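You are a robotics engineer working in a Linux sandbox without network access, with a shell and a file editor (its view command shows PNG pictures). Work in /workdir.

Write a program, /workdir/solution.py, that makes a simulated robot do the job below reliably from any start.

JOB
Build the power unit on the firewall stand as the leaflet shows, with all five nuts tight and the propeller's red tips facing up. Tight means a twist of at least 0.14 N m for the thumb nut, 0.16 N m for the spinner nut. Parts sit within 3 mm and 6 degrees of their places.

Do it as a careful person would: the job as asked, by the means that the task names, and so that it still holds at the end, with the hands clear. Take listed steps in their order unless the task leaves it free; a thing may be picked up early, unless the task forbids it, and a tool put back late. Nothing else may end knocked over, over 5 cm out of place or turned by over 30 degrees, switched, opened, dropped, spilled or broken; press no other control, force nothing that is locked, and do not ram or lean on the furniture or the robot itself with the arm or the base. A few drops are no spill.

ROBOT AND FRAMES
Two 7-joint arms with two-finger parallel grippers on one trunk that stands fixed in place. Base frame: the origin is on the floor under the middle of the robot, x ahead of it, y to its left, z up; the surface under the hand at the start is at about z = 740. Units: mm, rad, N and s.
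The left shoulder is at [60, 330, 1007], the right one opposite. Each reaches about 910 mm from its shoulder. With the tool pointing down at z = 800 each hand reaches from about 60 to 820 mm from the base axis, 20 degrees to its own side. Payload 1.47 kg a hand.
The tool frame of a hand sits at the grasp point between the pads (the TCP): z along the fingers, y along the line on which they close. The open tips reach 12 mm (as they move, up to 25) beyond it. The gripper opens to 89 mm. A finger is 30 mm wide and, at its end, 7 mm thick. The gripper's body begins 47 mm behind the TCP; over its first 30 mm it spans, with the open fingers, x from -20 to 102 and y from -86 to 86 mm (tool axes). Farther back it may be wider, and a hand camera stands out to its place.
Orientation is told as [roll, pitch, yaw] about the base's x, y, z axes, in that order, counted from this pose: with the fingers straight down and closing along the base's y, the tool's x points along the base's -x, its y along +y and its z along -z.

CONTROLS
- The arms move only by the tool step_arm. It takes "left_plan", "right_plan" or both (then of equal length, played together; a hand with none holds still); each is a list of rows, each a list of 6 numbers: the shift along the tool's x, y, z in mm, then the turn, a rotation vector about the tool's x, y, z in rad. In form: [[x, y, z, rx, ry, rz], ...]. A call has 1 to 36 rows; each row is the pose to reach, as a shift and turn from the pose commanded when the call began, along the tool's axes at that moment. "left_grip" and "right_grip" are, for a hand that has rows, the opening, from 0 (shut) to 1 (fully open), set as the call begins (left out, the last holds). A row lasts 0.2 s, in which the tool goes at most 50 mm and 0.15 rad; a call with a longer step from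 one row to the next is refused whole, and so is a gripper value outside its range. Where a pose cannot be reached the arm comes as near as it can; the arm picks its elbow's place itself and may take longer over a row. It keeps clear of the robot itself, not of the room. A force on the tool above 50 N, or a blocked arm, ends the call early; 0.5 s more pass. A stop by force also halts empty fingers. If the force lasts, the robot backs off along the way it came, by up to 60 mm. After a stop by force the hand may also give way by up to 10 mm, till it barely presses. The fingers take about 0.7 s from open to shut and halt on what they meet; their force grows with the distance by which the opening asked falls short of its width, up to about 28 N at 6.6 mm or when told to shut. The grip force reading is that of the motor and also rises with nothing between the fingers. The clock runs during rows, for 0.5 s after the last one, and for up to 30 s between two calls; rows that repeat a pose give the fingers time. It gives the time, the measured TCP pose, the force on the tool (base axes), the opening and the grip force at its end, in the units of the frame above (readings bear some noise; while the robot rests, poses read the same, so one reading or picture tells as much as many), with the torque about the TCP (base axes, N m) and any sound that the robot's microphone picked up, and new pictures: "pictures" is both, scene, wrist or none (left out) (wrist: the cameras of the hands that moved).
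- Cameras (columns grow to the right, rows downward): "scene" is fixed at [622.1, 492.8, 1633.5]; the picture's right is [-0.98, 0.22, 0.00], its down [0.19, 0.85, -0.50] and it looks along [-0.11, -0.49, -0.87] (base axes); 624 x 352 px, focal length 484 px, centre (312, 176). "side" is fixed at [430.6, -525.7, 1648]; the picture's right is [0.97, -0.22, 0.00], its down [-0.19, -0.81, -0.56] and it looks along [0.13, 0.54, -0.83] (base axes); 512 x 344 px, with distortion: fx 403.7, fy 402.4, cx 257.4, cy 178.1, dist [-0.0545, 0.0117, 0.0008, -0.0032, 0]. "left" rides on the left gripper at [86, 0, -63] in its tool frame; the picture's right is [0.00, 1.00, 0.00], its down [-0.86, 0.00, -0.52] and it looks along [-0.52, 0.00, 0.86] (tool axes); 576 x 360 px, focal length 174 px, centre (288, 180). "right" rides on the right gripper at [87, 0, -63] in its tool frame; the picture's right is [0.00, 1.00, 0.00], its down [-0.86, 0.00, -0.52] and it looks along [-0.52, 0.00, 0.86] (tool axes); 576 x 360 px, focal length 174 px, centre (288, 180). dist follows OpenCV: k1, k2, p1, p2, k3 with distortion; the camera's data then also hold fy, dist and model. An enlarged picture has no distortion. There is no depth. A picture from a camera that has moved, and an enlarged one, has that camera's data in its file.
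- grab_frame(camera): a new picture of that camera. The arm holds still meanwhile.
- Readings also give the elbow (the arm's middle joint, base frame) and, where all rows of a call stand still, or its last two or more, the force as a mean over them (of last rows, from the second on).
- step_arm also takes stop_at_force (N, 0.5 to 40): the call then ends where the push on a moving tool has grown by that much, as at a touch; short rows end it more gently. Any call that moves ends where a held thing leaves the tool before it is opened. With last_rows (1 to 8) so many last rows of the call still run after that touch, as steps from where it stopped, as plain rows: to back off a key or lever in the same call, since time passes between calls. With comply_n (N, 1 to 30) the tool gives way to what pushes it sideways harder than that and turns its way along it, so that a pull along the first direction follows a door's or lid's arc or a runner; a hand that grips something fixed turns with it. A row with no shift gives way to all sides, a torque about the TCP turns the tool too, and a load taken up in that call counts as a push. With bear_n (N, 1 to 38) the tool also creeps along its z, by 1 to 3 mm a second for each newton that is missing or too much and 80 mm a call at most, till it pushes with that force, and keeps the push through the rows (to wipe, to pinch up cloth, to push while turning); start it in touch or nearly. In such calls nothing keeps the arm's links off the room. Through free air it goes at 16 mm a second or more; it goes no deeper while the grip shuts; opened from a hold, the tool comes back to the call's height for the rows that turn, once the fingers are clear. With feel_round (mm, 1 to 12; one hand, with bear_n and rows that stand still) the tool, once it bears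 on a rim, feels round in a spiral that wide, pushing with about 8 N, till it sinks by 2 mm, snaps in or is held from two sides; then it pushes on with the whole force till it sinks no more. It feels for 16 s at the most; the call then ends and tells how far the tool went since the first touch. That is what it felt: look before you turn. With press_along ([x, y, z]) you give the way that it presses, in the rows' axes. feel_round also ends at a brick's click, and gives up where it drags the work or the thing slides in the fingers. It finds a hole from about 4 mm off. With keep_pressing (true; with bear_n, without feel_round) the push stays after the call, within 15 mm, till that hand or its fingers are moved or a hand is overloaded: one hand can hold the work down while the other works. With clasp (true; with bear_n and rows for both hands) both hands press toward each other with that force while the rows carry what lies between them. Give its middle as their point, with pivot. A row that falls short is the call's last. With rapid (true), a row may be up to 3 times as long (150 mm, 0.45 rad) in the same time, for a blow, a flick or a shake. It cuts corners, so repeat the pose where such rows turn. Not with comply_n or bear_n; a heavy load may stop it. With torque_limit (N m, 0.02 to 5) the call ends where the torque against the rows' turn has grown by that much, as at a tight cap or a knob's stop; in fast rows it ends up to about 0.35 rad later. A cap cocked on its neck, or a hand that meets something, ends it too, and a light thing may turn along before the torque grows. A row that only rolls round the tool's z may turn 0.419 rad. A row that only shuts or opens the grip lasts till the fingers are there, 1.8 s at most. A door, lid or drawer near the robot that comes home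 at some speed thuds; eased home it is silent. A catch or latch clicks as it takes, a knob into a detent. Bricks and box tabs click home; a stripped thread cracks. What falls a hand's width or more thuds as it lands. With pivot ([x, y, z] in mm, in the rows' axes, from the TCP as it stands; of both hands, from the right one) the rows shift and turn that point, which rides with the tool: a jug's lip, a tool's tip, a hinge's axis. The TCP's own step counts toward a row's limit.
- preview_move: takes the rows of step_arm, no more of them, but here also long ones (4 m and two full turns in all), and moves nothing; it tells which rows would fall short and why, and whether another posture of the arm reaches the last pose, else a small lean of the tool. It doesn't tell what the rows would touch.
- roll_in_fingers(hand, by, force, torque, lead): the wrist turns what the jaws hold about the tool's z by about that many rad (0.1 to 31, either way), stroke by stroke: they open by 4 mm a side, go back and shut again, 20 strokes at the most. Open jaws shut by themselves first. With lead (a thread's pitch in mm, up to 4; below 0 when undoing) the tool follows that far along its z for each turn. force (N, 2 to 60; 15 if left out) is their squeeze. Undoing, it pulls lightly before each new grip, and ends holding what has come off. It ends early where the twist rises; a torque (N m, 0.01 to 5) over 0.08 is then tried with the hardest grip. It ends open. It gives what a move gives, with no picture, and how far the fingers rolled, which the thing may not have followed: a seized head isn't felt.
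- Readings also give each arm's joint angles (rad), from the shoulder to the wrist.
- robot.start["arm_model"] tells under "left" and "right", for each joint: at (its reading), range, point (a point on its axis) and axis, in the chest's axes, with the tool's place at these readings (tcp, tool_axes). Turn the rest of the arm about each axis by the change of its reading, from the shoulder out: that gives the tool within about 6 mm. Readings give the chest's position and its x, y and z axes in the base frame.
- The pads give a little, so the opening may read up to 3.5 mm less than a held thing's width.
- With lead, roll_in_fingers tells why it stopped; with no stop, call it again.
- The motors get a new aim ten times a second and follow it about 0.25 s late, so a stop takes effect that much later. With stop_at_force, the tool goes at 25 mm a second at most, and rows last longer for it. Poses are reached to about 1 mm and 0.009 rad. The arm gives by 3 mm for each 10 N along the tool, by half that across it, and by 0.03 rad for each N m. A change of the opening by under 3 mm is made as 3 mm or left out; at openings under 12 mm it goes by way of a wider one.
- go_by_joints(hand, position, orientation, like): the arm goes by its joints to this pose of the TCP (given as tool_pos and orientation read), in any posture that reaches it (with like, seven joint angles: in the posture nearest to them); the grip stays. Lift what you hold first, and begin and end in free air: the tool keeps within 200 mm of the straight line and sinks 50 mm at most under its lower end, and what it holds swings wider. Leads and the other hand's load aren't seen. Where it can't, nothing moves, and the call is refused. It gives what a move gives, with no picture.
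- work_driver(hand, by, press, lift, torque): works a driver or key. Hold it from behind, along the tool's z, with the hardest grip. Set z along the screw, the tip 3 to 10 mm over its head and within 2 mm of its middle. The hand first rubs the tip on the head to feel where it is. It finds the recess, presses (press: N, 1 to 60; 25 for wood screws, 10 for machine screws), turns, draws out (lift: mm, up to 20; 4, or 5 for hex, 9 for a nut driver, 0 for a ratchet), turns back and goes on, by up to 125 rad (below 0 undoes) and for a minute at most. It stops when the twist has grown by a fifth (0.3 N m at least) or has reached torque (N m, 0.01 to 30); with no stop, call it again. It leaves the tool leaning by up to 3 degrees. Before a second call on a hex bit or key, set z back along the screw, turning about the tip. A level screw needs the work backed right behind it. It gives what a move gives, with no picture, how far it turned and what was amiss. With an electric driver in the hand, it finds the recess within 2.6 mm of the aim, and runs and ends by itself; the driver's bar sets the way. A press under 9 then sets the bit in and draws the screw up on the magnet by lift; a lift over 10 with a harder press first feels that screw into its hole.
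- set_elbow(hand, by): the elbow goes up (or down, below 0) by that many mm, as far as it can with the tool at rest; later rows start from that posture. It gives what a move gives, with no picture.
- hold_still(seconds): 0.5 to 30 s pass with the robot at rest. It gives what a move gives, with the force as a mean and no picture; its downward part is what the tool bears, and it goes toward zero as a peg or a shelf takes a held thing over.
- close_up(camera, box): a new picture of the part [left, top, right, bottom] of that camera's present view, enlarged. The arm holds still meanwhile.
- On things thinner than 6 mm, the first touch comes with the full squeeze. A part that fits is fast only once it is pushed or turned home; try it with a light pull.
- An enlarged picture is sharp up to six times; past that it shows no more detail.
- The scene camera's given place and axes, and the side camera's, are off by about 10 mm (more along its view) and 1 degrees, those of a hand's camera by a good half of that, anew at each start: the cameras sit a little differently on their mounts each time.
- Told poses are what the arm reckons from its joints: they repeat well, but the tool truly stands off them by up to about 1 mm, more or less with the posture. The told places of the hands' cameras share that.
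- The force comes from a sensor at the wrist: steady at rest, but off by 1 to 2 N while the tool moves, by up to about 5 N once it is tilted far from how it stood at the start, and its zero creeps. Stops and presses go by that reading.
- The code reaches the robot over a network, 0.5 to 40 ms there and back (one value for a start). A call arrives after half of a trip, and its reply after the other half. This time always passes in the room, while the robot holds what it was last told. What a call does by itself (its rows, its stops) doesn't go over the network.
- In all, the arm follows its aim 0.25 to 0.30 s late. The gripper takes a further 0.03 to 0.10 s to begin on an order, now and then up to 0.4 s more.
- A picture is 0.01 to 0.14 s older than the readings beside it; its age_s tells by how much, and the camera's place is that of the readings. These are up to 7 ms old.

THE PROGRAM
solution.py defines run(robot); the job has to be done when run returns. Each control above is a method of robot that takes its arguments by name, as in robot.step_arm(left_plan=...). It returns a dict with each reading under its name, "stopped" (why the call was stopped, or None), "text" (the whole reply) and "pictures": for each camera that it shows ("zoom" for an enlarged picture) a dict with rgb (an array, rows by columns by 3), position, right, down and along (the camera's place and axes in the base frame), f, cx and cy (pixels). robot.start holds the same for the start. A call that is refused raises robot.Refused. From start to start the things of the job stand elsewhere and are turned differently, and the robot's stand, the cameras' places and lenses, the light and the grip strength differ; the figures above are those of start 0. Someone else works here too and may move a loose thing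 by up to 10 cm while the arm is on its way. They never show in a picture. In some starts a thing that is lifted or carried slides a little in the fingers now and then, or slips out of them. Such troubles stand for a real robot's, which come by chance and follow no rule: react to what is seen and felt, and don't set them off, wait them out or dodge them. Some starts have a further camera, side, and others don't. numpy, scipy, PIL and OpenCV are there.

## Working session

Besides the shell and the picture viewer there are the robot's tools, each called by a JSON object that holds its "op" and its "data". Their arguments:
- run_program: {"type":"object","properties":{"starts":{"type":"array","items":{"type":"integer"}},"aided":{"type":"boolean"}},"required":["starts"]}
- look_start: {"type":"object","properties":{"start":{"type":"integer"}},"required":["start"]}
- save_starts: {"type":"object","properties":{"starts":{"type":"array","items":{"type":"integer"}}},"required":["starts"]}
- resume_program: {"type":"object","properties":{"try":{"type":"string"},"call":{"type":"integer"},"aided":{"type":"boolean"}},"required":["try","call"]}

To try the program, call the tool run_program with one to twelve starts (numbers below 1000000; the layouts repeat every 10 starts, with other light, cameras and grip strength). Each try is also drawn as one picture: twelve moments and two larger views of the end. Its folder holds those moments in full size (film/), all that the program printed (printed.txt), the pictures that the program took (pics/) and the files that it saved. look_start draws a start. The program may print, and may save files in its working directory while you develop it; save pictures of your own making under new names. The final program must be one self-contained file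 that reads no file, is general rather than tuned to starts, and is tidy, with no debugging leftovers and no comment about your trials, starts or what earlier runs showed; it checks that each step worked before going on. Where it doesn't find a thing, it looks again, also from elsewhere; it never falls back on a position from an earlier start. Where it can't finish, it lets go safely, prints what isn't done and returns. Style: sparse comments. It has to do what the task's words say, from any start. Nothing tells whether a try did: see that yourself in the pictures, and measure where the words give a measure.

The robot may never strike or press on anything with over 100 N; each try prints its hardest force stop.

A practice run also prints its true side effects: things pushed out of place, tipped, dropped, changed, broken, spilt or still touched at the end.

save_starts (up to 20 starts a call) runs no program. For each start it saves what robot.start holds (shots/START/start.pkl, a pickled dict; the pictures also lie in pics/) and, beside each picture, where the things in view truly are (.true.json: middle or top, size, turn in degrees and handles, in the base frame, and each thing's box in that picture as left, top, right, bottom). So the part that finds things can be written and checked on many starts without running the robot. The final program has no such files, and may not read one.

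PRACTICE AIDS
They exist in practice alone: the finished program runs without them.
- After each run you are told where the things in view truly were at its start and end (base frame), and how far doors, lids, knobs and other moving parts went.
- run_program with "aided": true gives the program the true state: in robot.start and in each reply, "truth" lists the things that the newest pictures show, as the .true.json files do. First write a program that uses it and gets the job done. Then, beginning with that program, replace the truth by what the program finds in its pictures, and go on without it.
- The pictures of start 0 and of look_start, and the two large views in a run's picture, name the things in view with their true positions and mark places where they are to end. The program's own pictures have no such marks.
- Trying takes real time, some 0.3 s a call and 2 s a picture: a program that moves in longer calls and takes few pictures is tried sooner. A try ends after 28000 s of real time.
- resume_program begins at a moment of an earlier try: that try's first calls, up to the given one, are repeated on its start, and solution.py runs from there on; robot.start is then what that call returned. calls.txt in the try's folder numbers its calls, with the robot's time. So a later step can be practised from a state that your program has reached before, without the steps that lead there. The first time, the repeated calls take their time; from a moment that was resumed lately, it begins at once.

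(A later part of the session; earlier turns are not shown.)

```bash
        """The ways in which a part may rest so that it shows at blob, each with its likeness."""
        for tilt in sorted({0.0, LYING_TILT.get(kind, 0.0)}):
            model = Part(kind, np.zeros(3), 0.0, tilt)
            mark = model.middle if tilt else MARKS[kind][0][1][:, 2].mean() * UP + [128 * (kind == "propeller"), 0, 0]
            height = mark[2] - model.points()[:, 2].min() if tilt else mark[2]
            levels = (ON_REST, TABLE) if kind == "propeller" else (WALL_Z, TABLE + 16, PLATE_Z, TABLE + 8, TABLE)
            for level in levels:
                pivot = view.on_level(view.project(blob), level + height)
                x, y, _ = self.from_stand(pivot)
                if not (x > -465 and -358 < y < 335) or (kind != "propeller" and abs(self.floor(pivot) - level) > 1):
                    continue
                if clearance(pivot + np.outer(np.arange(3, 200, 3), unit(view.eye - pivot)), solids, self.stand) < 0:
                    continue
                if kind in ("board", "rest"):
                    turns = self.stand[3] + np.linspace(-0.3, 0.3, 7)
                elif tilt:
                    turns = np.arange(0, 2 * np.pi if kind == "spinner" else np.pi, 0.26)
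                else:
                    turns = np.arange(0, *{"propeller": (2 * np.pi, 0.06), "controller": (2 * np.pi, 0.17),
                                           "motor": (np.pi / 2, 0.13)}.get(kind, (1, 1)))
                part = Part(kind, pivot - mark, 0.0, tilt)
                if part.seek(view, BLOBS[kind][1], turns, pivot) > 0.25:
                    yield part.locate(view, max(BLOBS[kind][1] / 3, 2)), part

    def interpret(self, views, wanted):
        """Finds the wanted parts in the views: the large ones first, as they hide and mimic the small ones."""
        self.parts, self.holders = [], []
        for kinds in (("board", "rest"), ("cowl", "motor", "propeller", "controller"),
                      ("nut", "driver", "washer", "spinner", "standoff")):
            known = self.holders if "board" in kinds else self.parts
            solids, found = self.solids(), []
            for kind, view in itertools.product([k for k in kinds if k in wanted or known is self.holders], views):
                paint, marks = MARKS[kind][0]
                centre = self.on_stand(-150, 0, TABLE + marks[:, 2].mean())
                for blob in view.blobs(paint, BLOBS[kind][0], centre, 400)[:30]:
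                    found += [(score - 0.1 * part.unusual, part) for score, part in self.guesses(kind, view, blob, solids)]
            for score, part in sorted(found, key=lambda pair: -pair[0]):
                plain = part.kind in ("nut", "washer", "standoff") and not part.lying
                taken = [solid for thing in self.parts + self.built for solid in thing.solids()]
                if (score > (0.66 if plain else 0.48)
                        and sum(thing.kind == part.kind for thing in known) < max(wanted.count(part.kind), 1)
                        and clearance(np.linspace(part.foot, part.middle, 5), taken, self.stand) > 3):
                    known.append(part)
                    part.score = score  #DBG

    def survey(self, wanted):
        """Finds the loose parts; looks from further places as long as any is missing."""
        seen = []
        for lookouts in LOOKOUTS:
            for hand in sorted(self.hands, key=lambda h: np.linalg.norm(h.tcp - h.parking) < 10):
                self.use(hand)
                for x, y in lookouts:
                    point = self.on_stand(x, y * hand.side, TABLE)
                    turn = wrap(self.stand[3] + np.pi - hand.outward(point))
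                    self.travel(hand, self.vantage(hand, point, 300, turn), FULL_OPEN)
                    view = hand.panorama()
                    seen.append((view, view.eye - hand.stand[:3]))
                    note("pano", view, stand=hand.stand, hand=hand.name, wanted=wanted, built=[(p.kind, p.foot, p.yaw) for p in self.built])  #DBG
            for view, offset in seen:
                view.eye = self.stand[:3] + offset
            self.interpret([view for view, _ in seen], wanted)
            report_survey(self, wanted)  #DBG
            if len(self.parts) == len(wanted):
                return
E
cat > p7_grip.py <<'E'


# ---------------------------------------------------------------- grips

LEANS = (0.0, 0.2, 0.35, 0.5, 0.7, 0.9)
ALL_YAWS = np.radians(np.arange(0, 360, 10))
RISES = {"controller": 6.5, "standoff": 10.0, "motor": 26.0, "nut": 2.0, "driver": 2.0, "propeller": 1.0,
         "washer": -2.0, "spinner": 2.5}
COWL_WIDTH = 86.0
RIGHTING_LEANS = {"nut": (0.0, -0.15), "driver": (0.0, -0.15), "standoff": (-0.2,), "spinner": (-0.45, -0.35)}
RIGHTED_LEAN = 1.1


class Grip:
    """A part between the fingers of a hand at pose: its foot and axes in the tool frame."""

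    def __init__(self, hand, part, pose, width):
        self.hand, self.part, self.start, self.width = hand, part, pose, width
        self.firm, self.loose = (FULL_OPEN, width - 22) if part.kind == "cowl" else (0.0, width + 12)
        self.way_in, self.way_out = UP, 0 * UP
        self.record(pose)

    def record(self, pose):
        axes = tool_axes(*pose[3:])
        self.foot, self.axes = axes.T @ (self.part.foot - pose[:3]), axes.T @ self.part.axes

    def follow(self, pose):
        """Puts the part where it is with the hand at pose."""
        axes = tool_axes(*pose[3:])
        self.part.foot, self.part.axes = pose[:3] + axes @ self.foot, axes @ self.axes

    def holds(self):
        return self.part.kind == "cowl" or -4.5 < self.hand.opening - self.width < 2.5

    def foot_height(self):
        return (self.hand.tcp + self.hand.axes @ self.foot)[2]

    def upright_lean(self):
        return np.arctan2(self.axes[0, 2], -self.axes[2, 2])

    def turn(self, lean):
        """The part's yaw less the hand's."""
        return bearing(tool_axes(0, lean) @ self.axes[:, 1]) - np.pi / 2

    def pose(self, foot, yaw, lean):
        return np.r_[foot - tool_axes(yaw, lean) @ self.foot, yaw, lean]

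    def resting(self, spot, yaw, lean):
        """The pose at which the part touches the table at spot, or else the fingers nearly do."""
        axes = tool_axes(yaw, lean)
        body = (BODIES[self.part.kind] @ self.axes.T + self.foot) @ axes.T
        fingers = np.vstack([hand_shape(self.width), hand_shape(self.loose)]) @ axes[2]
        lowest = min(body[:, 2].min(), (axes @ self.foot)[2], fingers.min() - 1)
        return np.r_[at_height(spot - body.mean(axis=0), TABLE - lowest), yaw, lean]

    def load(self):
        """Points on the held part, in the tool frame."""
        self.follow(self.hand.pose)
        points = np.vstack([solid.points() for solid in self.part.solids()])
        return ((self.part.points() if self.part.lying else points) - self.hand.tcp) @ self.hand.axes


def pinch(hand, part, yaw, lean, width, anchor, low, along):
    """The grip whose fingertips pass over anchor, along mm off their middle, and come down to z = low."""
    axes = tool_axes(yaw, lean)
    z = low + 15 * abs(np.sin(lean)) + along * np.sin(lean)
    tcp = at_height(anchor, z) - axes @ [along, 0, tip_depth(width)]
    return Grip(hand, part, np.r_[tcp, yaw, lean], width)


def carrying_grips(hand, part, lean, cramped=False):
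    """The grips with one lean; cramped adds those that have the part near a finger's side."""
    alongs = [-np.clip(30 * lean, -9, 9) * (part.kind not in ("controller", "motor", "propeller"))]
    alongs += [-9, 9] * bool(cramped and lean < 0.3 and part.kind != "motor")
    if part.kind == "cowl":
        for yaw in ALL_YAWS if lean > 0.3 else ():
            tcp = part.foot + 87 * UP - tool_axes(yaw, lean)[:, 2] * (tip_depth(COWL_WIDTH) - 12 - 20 * lean)
            yield Grip(hand, part, np.r_[tcp, yaw, lean], COWL_WIDTH)
    elif part.lying:
        bottom, anchor = part.points()[:, 2].min(), part.foot + min(part.height / 2, 12) * part.axes[:, 2]
        for yaw, along in itertools.product(part.yaw + np.array([0, np.pi]), alongs if lean < 0.4 else ()):
            yield pinch(hand, part, yaw, lean, 2 * part.radius, anchor, bottom + 1.5, along)
            if part.height < 2 * part.radius:
                yield pinch(hand, part, yaw + np.pi / 2, lean, part.height, anchor, bottom + 10, along)
    else:
        yaws = part.yaw + np.array([0, np.pi]) if part.kind in ("controller", "propeller") else ALL_YAWS
        width = 54.0 if part.kind == "controller" else 2 * part.radius
        for yaw, along in itertools.product(yaws, alongs):
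            yield pinch(hand, part, yaw, lean, width, part.foot, part.foot[2] + RISES[part.kind], along)


def righting_grips(hand, part):
    """Grips on a lying part from which raising the camera's side stands it up."""
    ends = [(part.foot, part.axes)]
    if part.kind != "spinner":
        ends.append((part.foot + part.height * part.axes[:, 2], part.axes @ rot_y(np.pi)))
    for (foot, axes), lean in itertools.product(ends, RIGHTING_LEANS[part.kind]):
        grip = pinch(hand, part, bearing(axes[:, 2]) + np.pi, lean, 2 * part.radius, foot + 13 * axes[:, 2],
                     part.points()[:, 2].min() + 1.5, 0.0)
        yield grip


# ---------------------------------------------------------------- taking and setting down

class Handler(Looker):
    held = None

    def ease(self, hand, pose, back, opening, solids):
        """How comfortably the hand gets from back mm away to a pose; None if it does not."""
        shape = hand_shape(opening)
        count = int(np.linalg.norm(back) / 30) + 2
        slack, clear = self.margin(hand, [lifted(pose, t * back + 4 * UP) for t in np.linspace(1, 0, count)],
                                   shape, solids)
        if slack < 4 or clear < 1.5 or self.margin(hand, [pose], shape, solids)[1] < 0.5:
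            return None
        return min(slack, 30) / 6 + min(clear, 9) - 1.5 * abs(wrap(pose[3] - hand.outward(pose[:3]))) - 3 * abs(pose[4])

    def way_out(self, part):
        """The shortest level shift after which nothing hangs over the part."""
        overhead = [solid for solid in self.solids(part) if solid.low > part.top - 2]
        column = np.vstack([part.points()[::3] + z * UP for z in range(0, 70, 10)])
        shifts = sorted(level_grid(20, 4), key=np.linalg.norm)
        return next((s for s in shifts if clearance(column + s, overhead, self.stand) > 2), shifts[0])

    def ease_of_taking(self, grip, solids, way_out):
        """Also settles from where the hand comes: from above or, failing that, along its fingers."""
        hand, axes = grip.hand, tool_axes(*grip.start[3:])
        rise = grip.part.top + 20 - (hand_shape(grip.loose) @ axes[2]).min() - grip.start[2]
        for cost, way in enumerate((UP, -axes[:, 2])):
            grip.way_in, grip.way_out = way * rise / way[2], way_out
            score = self.ease(hand, grip.start, grip.way_in, grip.loose, solids)
            if score is not None and (not way_out.any() or self.ease(
                    hand, lifted(grip.start, way_out), grip.way_in, grip.width, solids) is not None):
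                return score - cost
        return None

    def feasible(self, part, grips):
        """Those of the grips that the hands can get to, the easiest first."""
        solids, way_out = self.solids(part), self.way_out(part)
        rated = [(self.ease_of_taking(grip, solids, way_out), grip) for grip in grips]
        return [grip for _, grip in sorted((r for r in rated if r[0] is not None), key=lambda r: -r[0])]

    def ways_down(self, grip, lean):
        """Poses that set the gripped part on a free spot of the table, the easiest first."""
        hand, solids = grip.hand, self.solids(grip.part)
        spots = level_grid(260, 15) + self.on_stand(-260, 0, TABLE + 3)
        spots = spots[(self.from_stand(spots)[:, 0] > -400) & (spots[:, 0] > 340)]
        space = np.min([solid.distance(spots) for solid in solids[1:]], axis=0) - grip.part.radius
        merit = np.minimum(space, 75) - 0.1 * np.linalg.norm(spots[:, :2] - [440, 40 * hand.side], axis=1)
        for _ in range(4):
            spot = spots[np.argmax(merit - 1000 * (space < 25))]
            merit[np.linalg.norm(spots - spot, axis=1) < 80] -= 500
            poses = [grip.resting(spot, yaw, lean) for yaw in ALL_YAWS[::2]]
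            rated = [(self.ease(hand, pose, 40 * UP, grip.loose, solids), pose) for pose in poses]
            yield from (pose for _, pose in sorted((r for r in rated if r[0] is not None), key=lambda r: -r[0]))

    def plan_righting(self, part):
        for grip in self.feasible(part, [grip for hand in self.hands for grip in righting_grips(hand, part)]):
            for pose in self.ways_down(grip, RIGHTED_LEAN):
                return grip, pose
        return None

    def plan_relay(self, part, helps=lambda part: True):
        """A grip and a pose that put the part on a free spot, such that it helps."""
        grips = [grip for hand in self.hands for lean in LEANS for grip in carrying_grips(hand, part, lean, True)]
        for grip in self.feasible(part, grips)[:6]:
            for pose in itertools.islice(self.ways_down(grip, grip.start[4]), 24):
                grip.follow(pose)
                helped = helps(part)
                grip.follow(grip.start)
                if helped:
                    return grip, pose
        return None

    def take(self, grip):
        hand, part, (yaw, lean) = grip.hand, grip.part, grip.start[3:]
        self.use(hand)
        self.travel(hand, lifted(grip.pose(part.foot, yaw, lean), grip.way_in), grip.loose)
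        expected, expected_yaw = part.foot, part.yaw
        score = part.locate(hand.look(part.middle, part.frame + 10), 10)
        say("seen", part.kind, hand.name, grip.start, part.foot - expected, score, true_error(part))  #DBG
        if score < 0.4:
            raise Failed("it is no longer where it was seen")
        grip.start = grip.pose(part.foot, yaw + wrap(part.yaw - expected_yaw), lean)
        if apart(part.foot, expected) > 3.5 and self.ease(hand, grip.start, grip.way_in, grip.loose,
                                                          self.solids(part)) is None:
            raise Failed("it has been moved")
        hand.move(lifted(grip.start, grip.way_in))
        hand.move(grip.start, pace=4, stop_at_force=6)
        if hand.tcp[2] > grip.start[2] + 2:
            say("down", hand.tcp - grip.start[:3], hand.stopped, hand.force)  #DBG
            raise Failed("the fingers met something")
        hand.grip(grip.firm)
        say("shut", hand.opening, hand.reading("grip_force"), hand.force)  #DBG
        if not grip.holds():
            raise Failed("the fingers missed it")
        grip.record(hand.pose)
        grip.foot[1] -= (grip.foot + grip.axes[:, 2] * part.height / 2)[1]
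        self.parts.remove(part)
        self.held = grip
        if grip.way_out.any():
            hand.shift(grip.way_out + 3 * UP, pace=5)
        hand.shift(grip.way_in + 2 * UP if grip.way_in[:2].any() else 22 * UP, pace=11)
        self.check(grip)

    def check(self, grip):
        if not grip.holds() or "left the tool" in (grip.hand.stopped or ""):
            say("slip", grip.part.kind, grip.hand.pose, grip.hand.opening, grip.hand.stopped)  #DBG
            self.held = None
            raise Failed("it slipped out of the fingers")

    def release(self, grip):
        """Opens the fingers and lifts them just clear of the part."""
        hand = grip.hand
        grip.follow(hand.pose)
        hand.grip(grip.loose)
        self.held = None
        tips = (hand_shape(grip.loose) @ hand.axes[2]).min() + hand.tcp[2]
        hand.shift((min(grip.part.top - tips, 35) + 6) * UP, pace=15)

    def set_down(self, grip, pose):
        hand, part = grip.hand, grip.part
        self.travel(hand, lifted(pose, 25 * UP), load=grip.load())
        self.check(grip)
        hand.move(lifted(pose, 6 * UP))
        hand.move(pose, pace=1, stop_at_force=3)
        self.release(grip)
        if abs(pose[4] - grip.start[4]) > 0.5:
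            part = Part(part.kind, at_height(part.middle, TABLE))
        say("set down", part.kind, pose, hand.stopped)  #DBG
        self.parts.append(part)

    def carry(self, grip, pose):
        self.take(grip)
        self.set_down(grip, pose)

    def let_go(self):
        """Ends whatever was going on: sets a held part down, and opens the fingers."""
        grip = self.held
        if grip is not None and grip.holds():
            for pose in itertools.islice(self.ways_down(grip, grip.start[4]), 3):
                with contextlib.suppress(Failed, self.robot.Refused):
                    self.set_down(grip, pose)
                if self.held is None:
                    break
        if self.held is not None:
            if grip.holds():
                grip.hand.shift((TABLE - grip.foot_height()) * UP, pace=4, stop_at_force=4)
            self.release(grip)
E
cat > p8_job.py <<'E'


# ---------------------------------------------------------------- the job

class Seat:
    """Where a part belongs: on a stud or else in the middle, at height z; entry is the top of what it slips over."""

    def __init__(self, kind, z, entry, stud=None, tight=None):
        self.kind, self.z, self.entry, self.stud, self.tight = kind, z, entry, stud, tight

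    def __str__(self):
        name = {"nut": "thumb nut", "spinner": "spinner nut"}.get(self.kind, self.kind)
        return name if self.stud is None else f"{name} on stud {self.stud + 1}"


STUD_ORDER = (0, 3, 1, 2)
SEATS = ([Seat("controller", WALL_Z, WALL_Z + 5)] + [Seat("standoff", WALL_Z, STUD_Z, i) for i in STUD_ORDER]
         + [Seat("motor", MOTOR_Z, STUD_Z)] + [Seat("nut", NUT_Z, STUD_Z, i, 0.14) for i in STUD_ORDER]
         + [Seat("cowl", LIP_Z, SHAFT_Z), Seat("driver", DRIVER_Z, SHAFT_Z), Seat("propeller", PROP_Z, SHAFT_Z),
            Seat("washer", WASHER_Z, SHAFT_Z), Seat("spinner", SPINNER_Z, SHAFT_Z, tight=0.16)])
ATTEMPTS = 6


class Job(Handler):
    def seated(self, seat):
        point = self.on_stand(0, 0, seat.z) if seat.stud is None else self.stud(seat.stud, seat.z)
        return Part(seat.kind, point, self.stand[3] + np.pi)

    def wanted(self):
        return [seat.kind for seat in SEATS[len(self.built):]]

    def persist(self, what, action, *arguments):
        """Tries an action again after a mishap, each time with a fresh look round."""
        for attempt in range(ATTEMPTS):
            try:
                if attempt:
                    self.let_go()
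                    self.survey(self.wanted())
                return action(*arguments)
            except (Failed, self.robot.Refused) as trouble:
                print(f"{what}: {trouble}")
        raise Failed(f"{what} did not work out")

    # ------------------------------------------------------------ fetching

    def plan_fitting(self, part, seat):
        """The best grip that takes an upright part to its seat, with the hand's yaw there, or None."""
        goal, solids, way_out = self.seated(seat), self.solids(part), self.way_out(part)
        best, plan = -np.inf, None
        for hand, lean in itertools.product(self.hands, LEANS):
            eases = {}
            for grip in carrying_grips(hand, part, lean):
                yaws = ALL_YAWS
                if part.kind in SYMMETRY:
                    yaws = goal.yaw - grip.turn(lean) + np.arange(0, 6.28, SYMMETRY[part.kind])
                keys = [round(wrap(yaw) / 0.05) for yaw in yaws]
                for key, yaw in zip(keys, yaws):
                    if key not in eases:
                        eases[key] = self.ease(hand, grip.pose(goal.foot, yaw, lean), (seat.entry + 13 - seat.z) * UP,
                                               grip.loose, solids)
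                places = [(eases[key], yaw) for key, yaw in zip(keys, yaws) if eases[key] is not None]
                if places and max(places)[0] + 14 - 3 * lean > best:
                    score = self.ease_of_taking(grip, solids, way_out)
                    if score is not None and score + max(places)[0] > best:
                        best, plan = score + max(places)[0], (grip, max(places)[1])
        return plan

    def detour(self, part, seat):
        """A grip and a pose that bring a part nearer to being fitted: stood up, set elsewhere or given room."""
        if part.lying:
            plan = self.plan_righting(part) or self.plan_relay(part, self.plan_righting)
        else:
            plan = self.plan_relay(part, lambda moved: self.plan_fitting(moved, seat))
        neighbours = sorted((other for other in self.parts if other is not part and other.kind != "propeller"
                             and apart(other.middle, part.middle) < other.radius + 110),
                            key=lambda other: apart(other.middle, part.middle) - other.radius)
        for other in neighbours:
            plan = plan or self.plan_relay(other)
        return plan

    def fetch(self, seat):
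        """Picks up a part for a seat; gives the grip and the hand's yaw at the seat."""
        for _ in range(5):
            parts = sorted((part for part in self.parts if part.kind == seat.kind),
                           key=lambda part: apart(part.foot, self.seated(seat).foot))
            if not parts:
                raise Failed("it was not found")
            plan = next(filter(None, (self.plan_fitting(part, seat) for part in parts if not part.lying)), None)
            if plan:
                self.take(plan[0])
                return plan
            plan = next(filter(None, (self.detour(part, seat) for part in parts)), None)
            if not plan:
                break
            self.carry(*plan)
        raise Failed("no hand can get to it")

    def make_room(self):
        """Sets aside the parts that the growing unit would shut in."""
        for part in [part for part in self.parts if apart(part.middle, self.stand) < 220]:
            last = max(i for i, seat in enumerate(SEATS) if seat.kind == part.kind)
            self.built = [self.seated(seat) for seat in SEATS[:last]]
            grips = (grip for lean in LEANS for hand in self.hands for grip in carrying_grips(hand, part, lean, True))
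            solids, way_out = self.solids(part), self.way_out(part)
            shut_in = all(self.ease_of_taking(grip, solids, way_out) is None for grip in grips)
            self.built = []
            plan = shut_in and self.plan_relay(part)
            if plan:
                say("make room", part.kind, part.foot)  #DBG
                self.carry(*plan)

    # ------------------------------------------------------------ fitting

    def inspect(self, grip):
        """Measures how the part sits in the fingers; that it has slid along them has to show clearly."""
        hand, part = grip.hand, grip.part
        grip.follow(hand.pose)
        view = hand.look(part.middle, part.frame)
        part.seek(view, 5)
        part.seek(view, 1.5)
        turn, fits = 0.03 * (part.kind in ("controller", "motor")), []
        foot, axes = part.foot, part.axes
        for spread, doubt in (([2, 2, 0, 0, 0, turn], 0.0), ([2, 2, 2, 0.004, 0.05, turn], 0.08)):
            part.foot, part.axes = foot, axes
            fits.append((part.fit(view, spread, rot_z(hand.pose[3])) - doubt, part.foot, part.axes))
        share, part.foot, part.axes = max(fits, key=lambda fit: fit[0])
        before = grip.foot  #DBG
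        note("held", view, kind=part.kind, foot=part.foot, axes=part.axes, share=share, pts=placed(part.outline(view), part.foot, part.axes))  #DBG
        if share > 0.3:
            grip.record(hand.pose)
        say("held", part.kind, grip.foot - before, np.degrees(part.tilt), fits[0][0], fits[1][0], part.likeness(view), true_error(part))  #DBG

    def insert(self, grip, seat, yaw):
        """Lines the part up over its seat and lowers it; tells whether it went in."""
        hand, goal = grip.hand, self.seated(seat)
        self.inspect(grip)
        lean = grip.upright_lean()
        if seat.kind in SYMMETRY:
            yaw += wrap(goal.yaw - grip.turn(lean) - yaw, SYMMETRY[seat.kind])
        pose = grip.pose(at_height(goal.foot, seat.entry + 4), yaw, lean)
        hand.move(pose)
        if apart(hand.tcp, pose) > 0.35:
            hand.move(pose)
        inside = min(seat.entry - 3, WALL_Z - 3 if seat.kind == "cowl" else np.inf)
        for _ in range(3):
            hand.shift((seat.z - 0.5 - grip.foot_height()) * UP, pace=2, stop_at_force=4 if seat.tight else 7)
            self.check(grip)
            say("  down", hand.tcp[:2] - pose[:2], hand.force, grip.foot_height() - seat.z, bool(hand.stopped))  #DBG
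            if grip.foot_height() < (inside if seat.tight else seat.z + 2):
                return True
            hand.play([hand.pose] * 3, bear_n=8, feel_round=3, press_along=(hand.axes.T @ -UP).tolist())
            self.check(grip)
            say("  feel", hand.tcp[:2] - pose[:2], hand.force, grip.foot_height() - seat.z, (hand.stopped or "")[30:110])  #DBG
            if grip.foot_height() > inside:
                break
        return grip.foot_height() < inside

    def sits(self, hand, seat):
        """Whether the part shows on its seat, from where the hand is or else from higher up."""
        for height in (None, 170, 230):
            goal, part = self.seated(seat), self.seated(seat)
            if height:
                self.travel(hand, self.vantage(hand, goal.middle, height, (height - 200) / 50), FULL_OPEN)
            score = part.locate(hand.look(part.middle, part.frame), 4)
            say("sits", seat.kind, part.foot - goal.foot, np.degrees(wrap(part.yaw - goal.yaw)), score, true_error(goal))  #DBG
            if score > 0.4 and apart(part.foot, goal.foot) < 2.5 and abs(wrap(part.yaw - goal.yaw)) < 0.08:
                return True
        return False

    def fit(self, seat):
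        grip, yaw = self.fetch(seat)
        hand = grip.hand
        above = at_height(self.seated(seat).foot, seat.entry + 13)
        self.travel(hand, grip.pose(above, yaw, grip.upright_lean()), load=grip.load())
        for _ in range(3):
            self.check(grip)
            if self.insert(grip, seat, yaw):
                break
            hand.shift((above[2] - grip.foot_height()) * UP, pace=10)
        else:
            raise Failed("it would not go on")
        self.release(grip)
        self.built.append(self.seated(seat))
        if not seat.tight and not self.sits(hand, seat):
            say("NOT SEATED")  #DBG

    # ------------------------------------------------------------ screwing

    def plan_stroke(self, nut):
        """The grips along the longest clockwise sweep that a hand has round a nut."""
        solids, best, stroke = self.solids(nut), -np.inf, []
        for hand, lean in itertools.product(self.hands, LEANS[:4]):
            sweep, joints = [], None
            for yaw in hand.outward(nut.foot) + np.arange(2.8, -2.8, -0.07):
                grip = pinch(hand, nut, yaw, lean, 2 * nut.radius, nut.foot, nut.foot[2] + 2, -min(14 * lean, 6))
                joints = hand.solve(grip.start, joints)
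                slack, clear = (0, 0) if joints is None else self.room(
                    hand, joints, hand_shape(grip.width + 8), solids)
                if slack < 5 or clear < 1.2:
                    sweep, joints = [], None
                elif len(sweep) < 45:
                    sweep = sweep + [grip]
                    if len(sweep) * (1 - 0.6 * lean) > best:
                        best, stroke = len(sweep) * (1 - 0.6 * lean), sweep
        if len(stroke) < 5:
            raise Failed("there is no room to turn it")
        return stroke

    def screw(self, seat):
        nut = self.built[SEATS.index(seat)]
        self.use(self.plan_stroke(nut)[0].hand)
        stroke = self.plan_stroke(nut)
        hand, loose, poses = stroke[0].hand, stroke[0].width + 8, [grip.start for grip in stroke]
        say("stroke", hand.name, poses[0], len(poses))  #DBG
        self.travel(hand, lifted(poses[0], 25 * UP), loose)
        hand.move(poses[0], pace=4, stop_at_force=6)
        turned = 0.0
        while turned < 2 * np.pi * 16:
            hand.grip(0.0)
            if not stroke[0].holds():
                raise Failed("it is not on its thread")
            idle = hand.twist(nut.foot)
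            hand.play(poses[2::2] + poses[-1:], torque_limit=0.15)
            twist, reached = hand.twist(nut.foot) - idle, wrap(poses[0][3] - hand.pose[3] - 2) + 2
            turned += reached
            met = hand.stopped or twist > 0.08
            log("  st", round(turned / 6.283, 2), twist, hand.force, hand.opening, hand.joints[2], (hand.stopped or "")[:70])  #DBG
            hand.play([hand.pose] + poses[int(reached / 0.07)::-2] + poses[:1], loose)
            if met and self.tighten(hand, nut, poses, loose, seat.tight):
                say("tight after", turned / 6.283, true_error(nut))  #DBG
                hand.shift(25 * UP)
                return
        raise Failed("it does not get tight")

    def tighten(self, hand, nut, poses, loose, needed):
        for _ in range(3):
            idle = hand.twist(nut.foot, 4)
            hand.grip(0.0)
            twists = []
            for pose in poses[1:8]:
                hand.play([pose])
                twists.append(hand.twist(nut.foot, 3) - idle)
            hand.play([hand.pose] + poses[6::-2], loose)
            note("nut", hand.look(nut.middle, 50)); say("  tw", np.array(twists), true_pose(nut))  #DBG
            if max(twists) < 0.07:
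                return False
        return True

    # ------------------------------------------------------------ all steps

    def build(self):
        self.find_stand()
        for hand in self.hands[::-1]:
            self.learn_camera(hand)
        self.survey(self.wanted())
        self.persist("making room", self.make_room)
        for seat in SEATS:
            self.persist(seat, self.fit, seat)
            if seat.tight:
                self.persist(seat, self.screw, seat)
        for hand in self.hands:
            self.park(hand)
E
python3 - <<'E'
s=open('/workdir/dev/p1_core.py').read()
s=s.replace('import itertools\n','import contextlib\nimport itertools\n').replace('''def square_grid''','''def lifted(pose, by):
    return pose + np.r_[by, 0, 0]


def square_grid''')
open('/workdir/dev/p1_core.py','w').write(s)
s=open('/workdir/dev/p5_see.py').read()
s=s.replace('''    @property
    def middle''','''    @property
    def unusual(self):
        """Whether it rests in a way that takes more to believe."""
        if self.kind == "propeller":
            return self.foot[2] < TABLE + 10
        return self.kind != "nut" and self.lying != (self.kind == "spinner")

    @property
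    def middle''')
open('/workdir/dev/p5_see.py','w').write(s)
s=open('/workdir/dev/dbg.py').read()
a=s.index('def say'); b=s.index('def true_parts')
s=s[:a]+'''LOG = []
def log(*a):
    LOG.append(f'[{SPY.n} {SPY.t:.0f}s] ' + ' '.join(str(round(float(x), 2) if isinstance(x, (float, np.floating)) else x) for x in a))
    if QUIET == 0: __builtins_print(LOG[-1])
say = log
QUIET = 1
__builtins_print = print
def print(*a):
    log('PRINT', *a); __builtins_print(f'[{SPY.n}]', *a)
def flush():
    say('real', _tm.time() - _T0)
    _pk.dump(NOTES, open('notes.pkl', 'wb')); _pk.dump(SPY.calls, open('calls.pkl', 'wb')); open('log.txt', 'w').write('\\n'.join(LOG) + '\\n')
def things():
    T = SPY.truth or []
    return T['things'] if isinstance(T, dict) else T
def true_near(part):
    T = [q for q in true_parts(things()) if q.kind == part.kind]
    return min(T, key=lambda q: np.linalg.norm(q.middle - part.middle)) if T else None
def true_error(part):
    q = true_near(part)
    return '' if q is None else f'ERR {np.round(part.middle - q.middle, 1)} t{q.true_tilt}' + (f' y{np.degrees(wrap(part.yaw - q.yaw, SYMMETRY[part.kind])):.0f}' if part.kind in SYMMETRY else '')
def true_pose(part):
    q = true_near(part)
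    return '' if q is None else f'{q.middle} y{np.degrees(q.yaw):.0f}'
def report_survey(job, wanted):
    say('survey', len(job.parts), 'of', len(wanted), ' '.join(f'{p.kind[:4]}{"L" * int(p.lying)}{p.score * 100:.0f}({p.middle[0]:.0f},{p.middle[1]:.0f},{p.foot[2]:.0f})' for p in job.holders + job.parts))
'''+s[b:]
s=s.replace("out.append(p)\n","out.append(p); p.true_tilt = t['tilt']\n").replace("if lying: p.foot = np.array(t['centre']) - p.axes[:, 2] * p.height / 2","if lying or t['tilt'] > 1: p.foot = np.array(t['centre']) - p.axes[:, 2] * p.height / 2")
open('/workdir/dev/dbg.py','w').write(s)
E
cat > x4.py <<'E'
def main(robot):
    Job(robot).build()
E
cat > t_fake.py <<'E'
from fake import *
import time
exec(open('dbg.py').read()); QUIET=0
Part.fit=lambda *a,**k:1.0; Part.locate=lambda *a,**k:1.0; Part.seek=lambda *a,**k:1.0; Part.likeness=lambda *a,**k:np.ones(1)
def note(*a,**k): pass
def true_error(p): return ''
def say(*a):
    if a[0] in('seen',): __builtins_print(' ',a[1],a[2],a[3][:3].round(),np.degrees(a[3][3:]).round(),end=';')
    elif a[0] in ('set down','make room','stroke') or a[0].startswith('travel'): __builtins_print(' <',*a,'>',end='')
log=say
def lc(self,hand): hand.stand=self.stand=np.r_[ST,0,0.]
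Looker.learn_camera=lc; Looker.find_stand=lambda s:None
Job.tighten=lambda *a:True; Hand.twist=lambda s,p,n=1,c=itertools.count():next(c)*.1
_s=Looker.survey; Hand.panorama=lambda s:s.lens
def interp(self,views,wanted):
    if self.parts: return
    from data import true_parts as tp
    P=true_parts(pickle.load(open(f'/workdir/runs/010_start{20+N%10}/truth.pkl','rb'))+truth(N))
    self.parts=[p for p in P if p.kind!='board']; pr=[p for p in P if p.kind=='propeller'][0]
    self.holders=[p for p in P if p.kind=='board']+[Part('rest',at_height(pr.foot,TABLE),pr.yaw)]
    for p in self.parts:
        if p.lying:
            yaw={'spinner':SPIN[N%10],'nut':p.yaw+np.pi/2}[p.kind]; m=p.middle; p.axes=rot_z(yaw)@rot_y(p.tilt); p.foot=m-p.axes[:,2]*p.height/2; p.foot[2]+=TABLE-p.points()[:,2].min()
Looker.interpret=interp
def report_survey(*a): pass
SPIN=np.radians([-15,-12,12,125,45,-65,-5,-160,-50,-55])
STANDS={0:(690,0),2:(740,0),6:(740,0),9:(690,-150)}
Grip.holds=lambda s:True
ATTEMPTS=1
for N in map(int,sys.argv[1:]):
    ST=STANDS.get(N%10,(690,-50)); __builtins_print('\nLAYOUT',N)
    r=Spy(Fake(N)); t0=time.time()
    try: Job(r).build()
    except Failed as e: print('FAILED',e)
    __builtins_print('time',round(time.time()-t0))
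E
sed -i 's/for f in sorted(glob.glob(.\/workdir\/dev\/p\[0-9\]_\*.py.)): exec/for f in sorted(glob.glob("\/workdir\/dev\/p[0-9]_*.py")): exec/' off.py
export OMP_NUM_THREADS=1 OPENBLAS_NUM_THREADS=1; python3 t_fake.py 0 > /tmp/a.txt 2>&1 & python3 t_fake.py 8 >/tmp/b.txt 2>&1; wait; cat /tmp/a.txt /tmp/b.txt
```

```text
LAYOUT 0
Traceback (most recent call last):
  File "/workdir/dev/t_fake.py", line 33, in <module>
    try: Job(r).build()
         ~~~~~~~~~~~~^^
  File "/workdir/dev/p8_job.py", line 255, in build
    self.survey(self.wanted())
    ~~~~~~~~~~~^^^^^^^^^^^^^^^
  File "/workdir/dev/p6_cell.py", line 250, in survey
    report_survey(self, wanted)  #DBG
    ^^^^^^^^^^^^^
NameError: name 'report_survey' is not defined

LAYOUT 8
Traceback (most recent call last):
  File "/workdir/dev/t_fake.py", line 33, in <module>
    try: Job(r).build()
         ~~~~~~~~~~~~^^
  File "/workdir/dev/p8_job.py", line 255, in build
    self.survey(self.wanted())
    ~~~~~~~~~~~^^^^^^^^^^^^^^^
  File "/workdir/dev/p6_cell.py", line 250, in survey
    report_survey(self, wanted)  #DBG
    ^^^^^^^^^^^^^
NameError: name 'report_survey' is not defined
```

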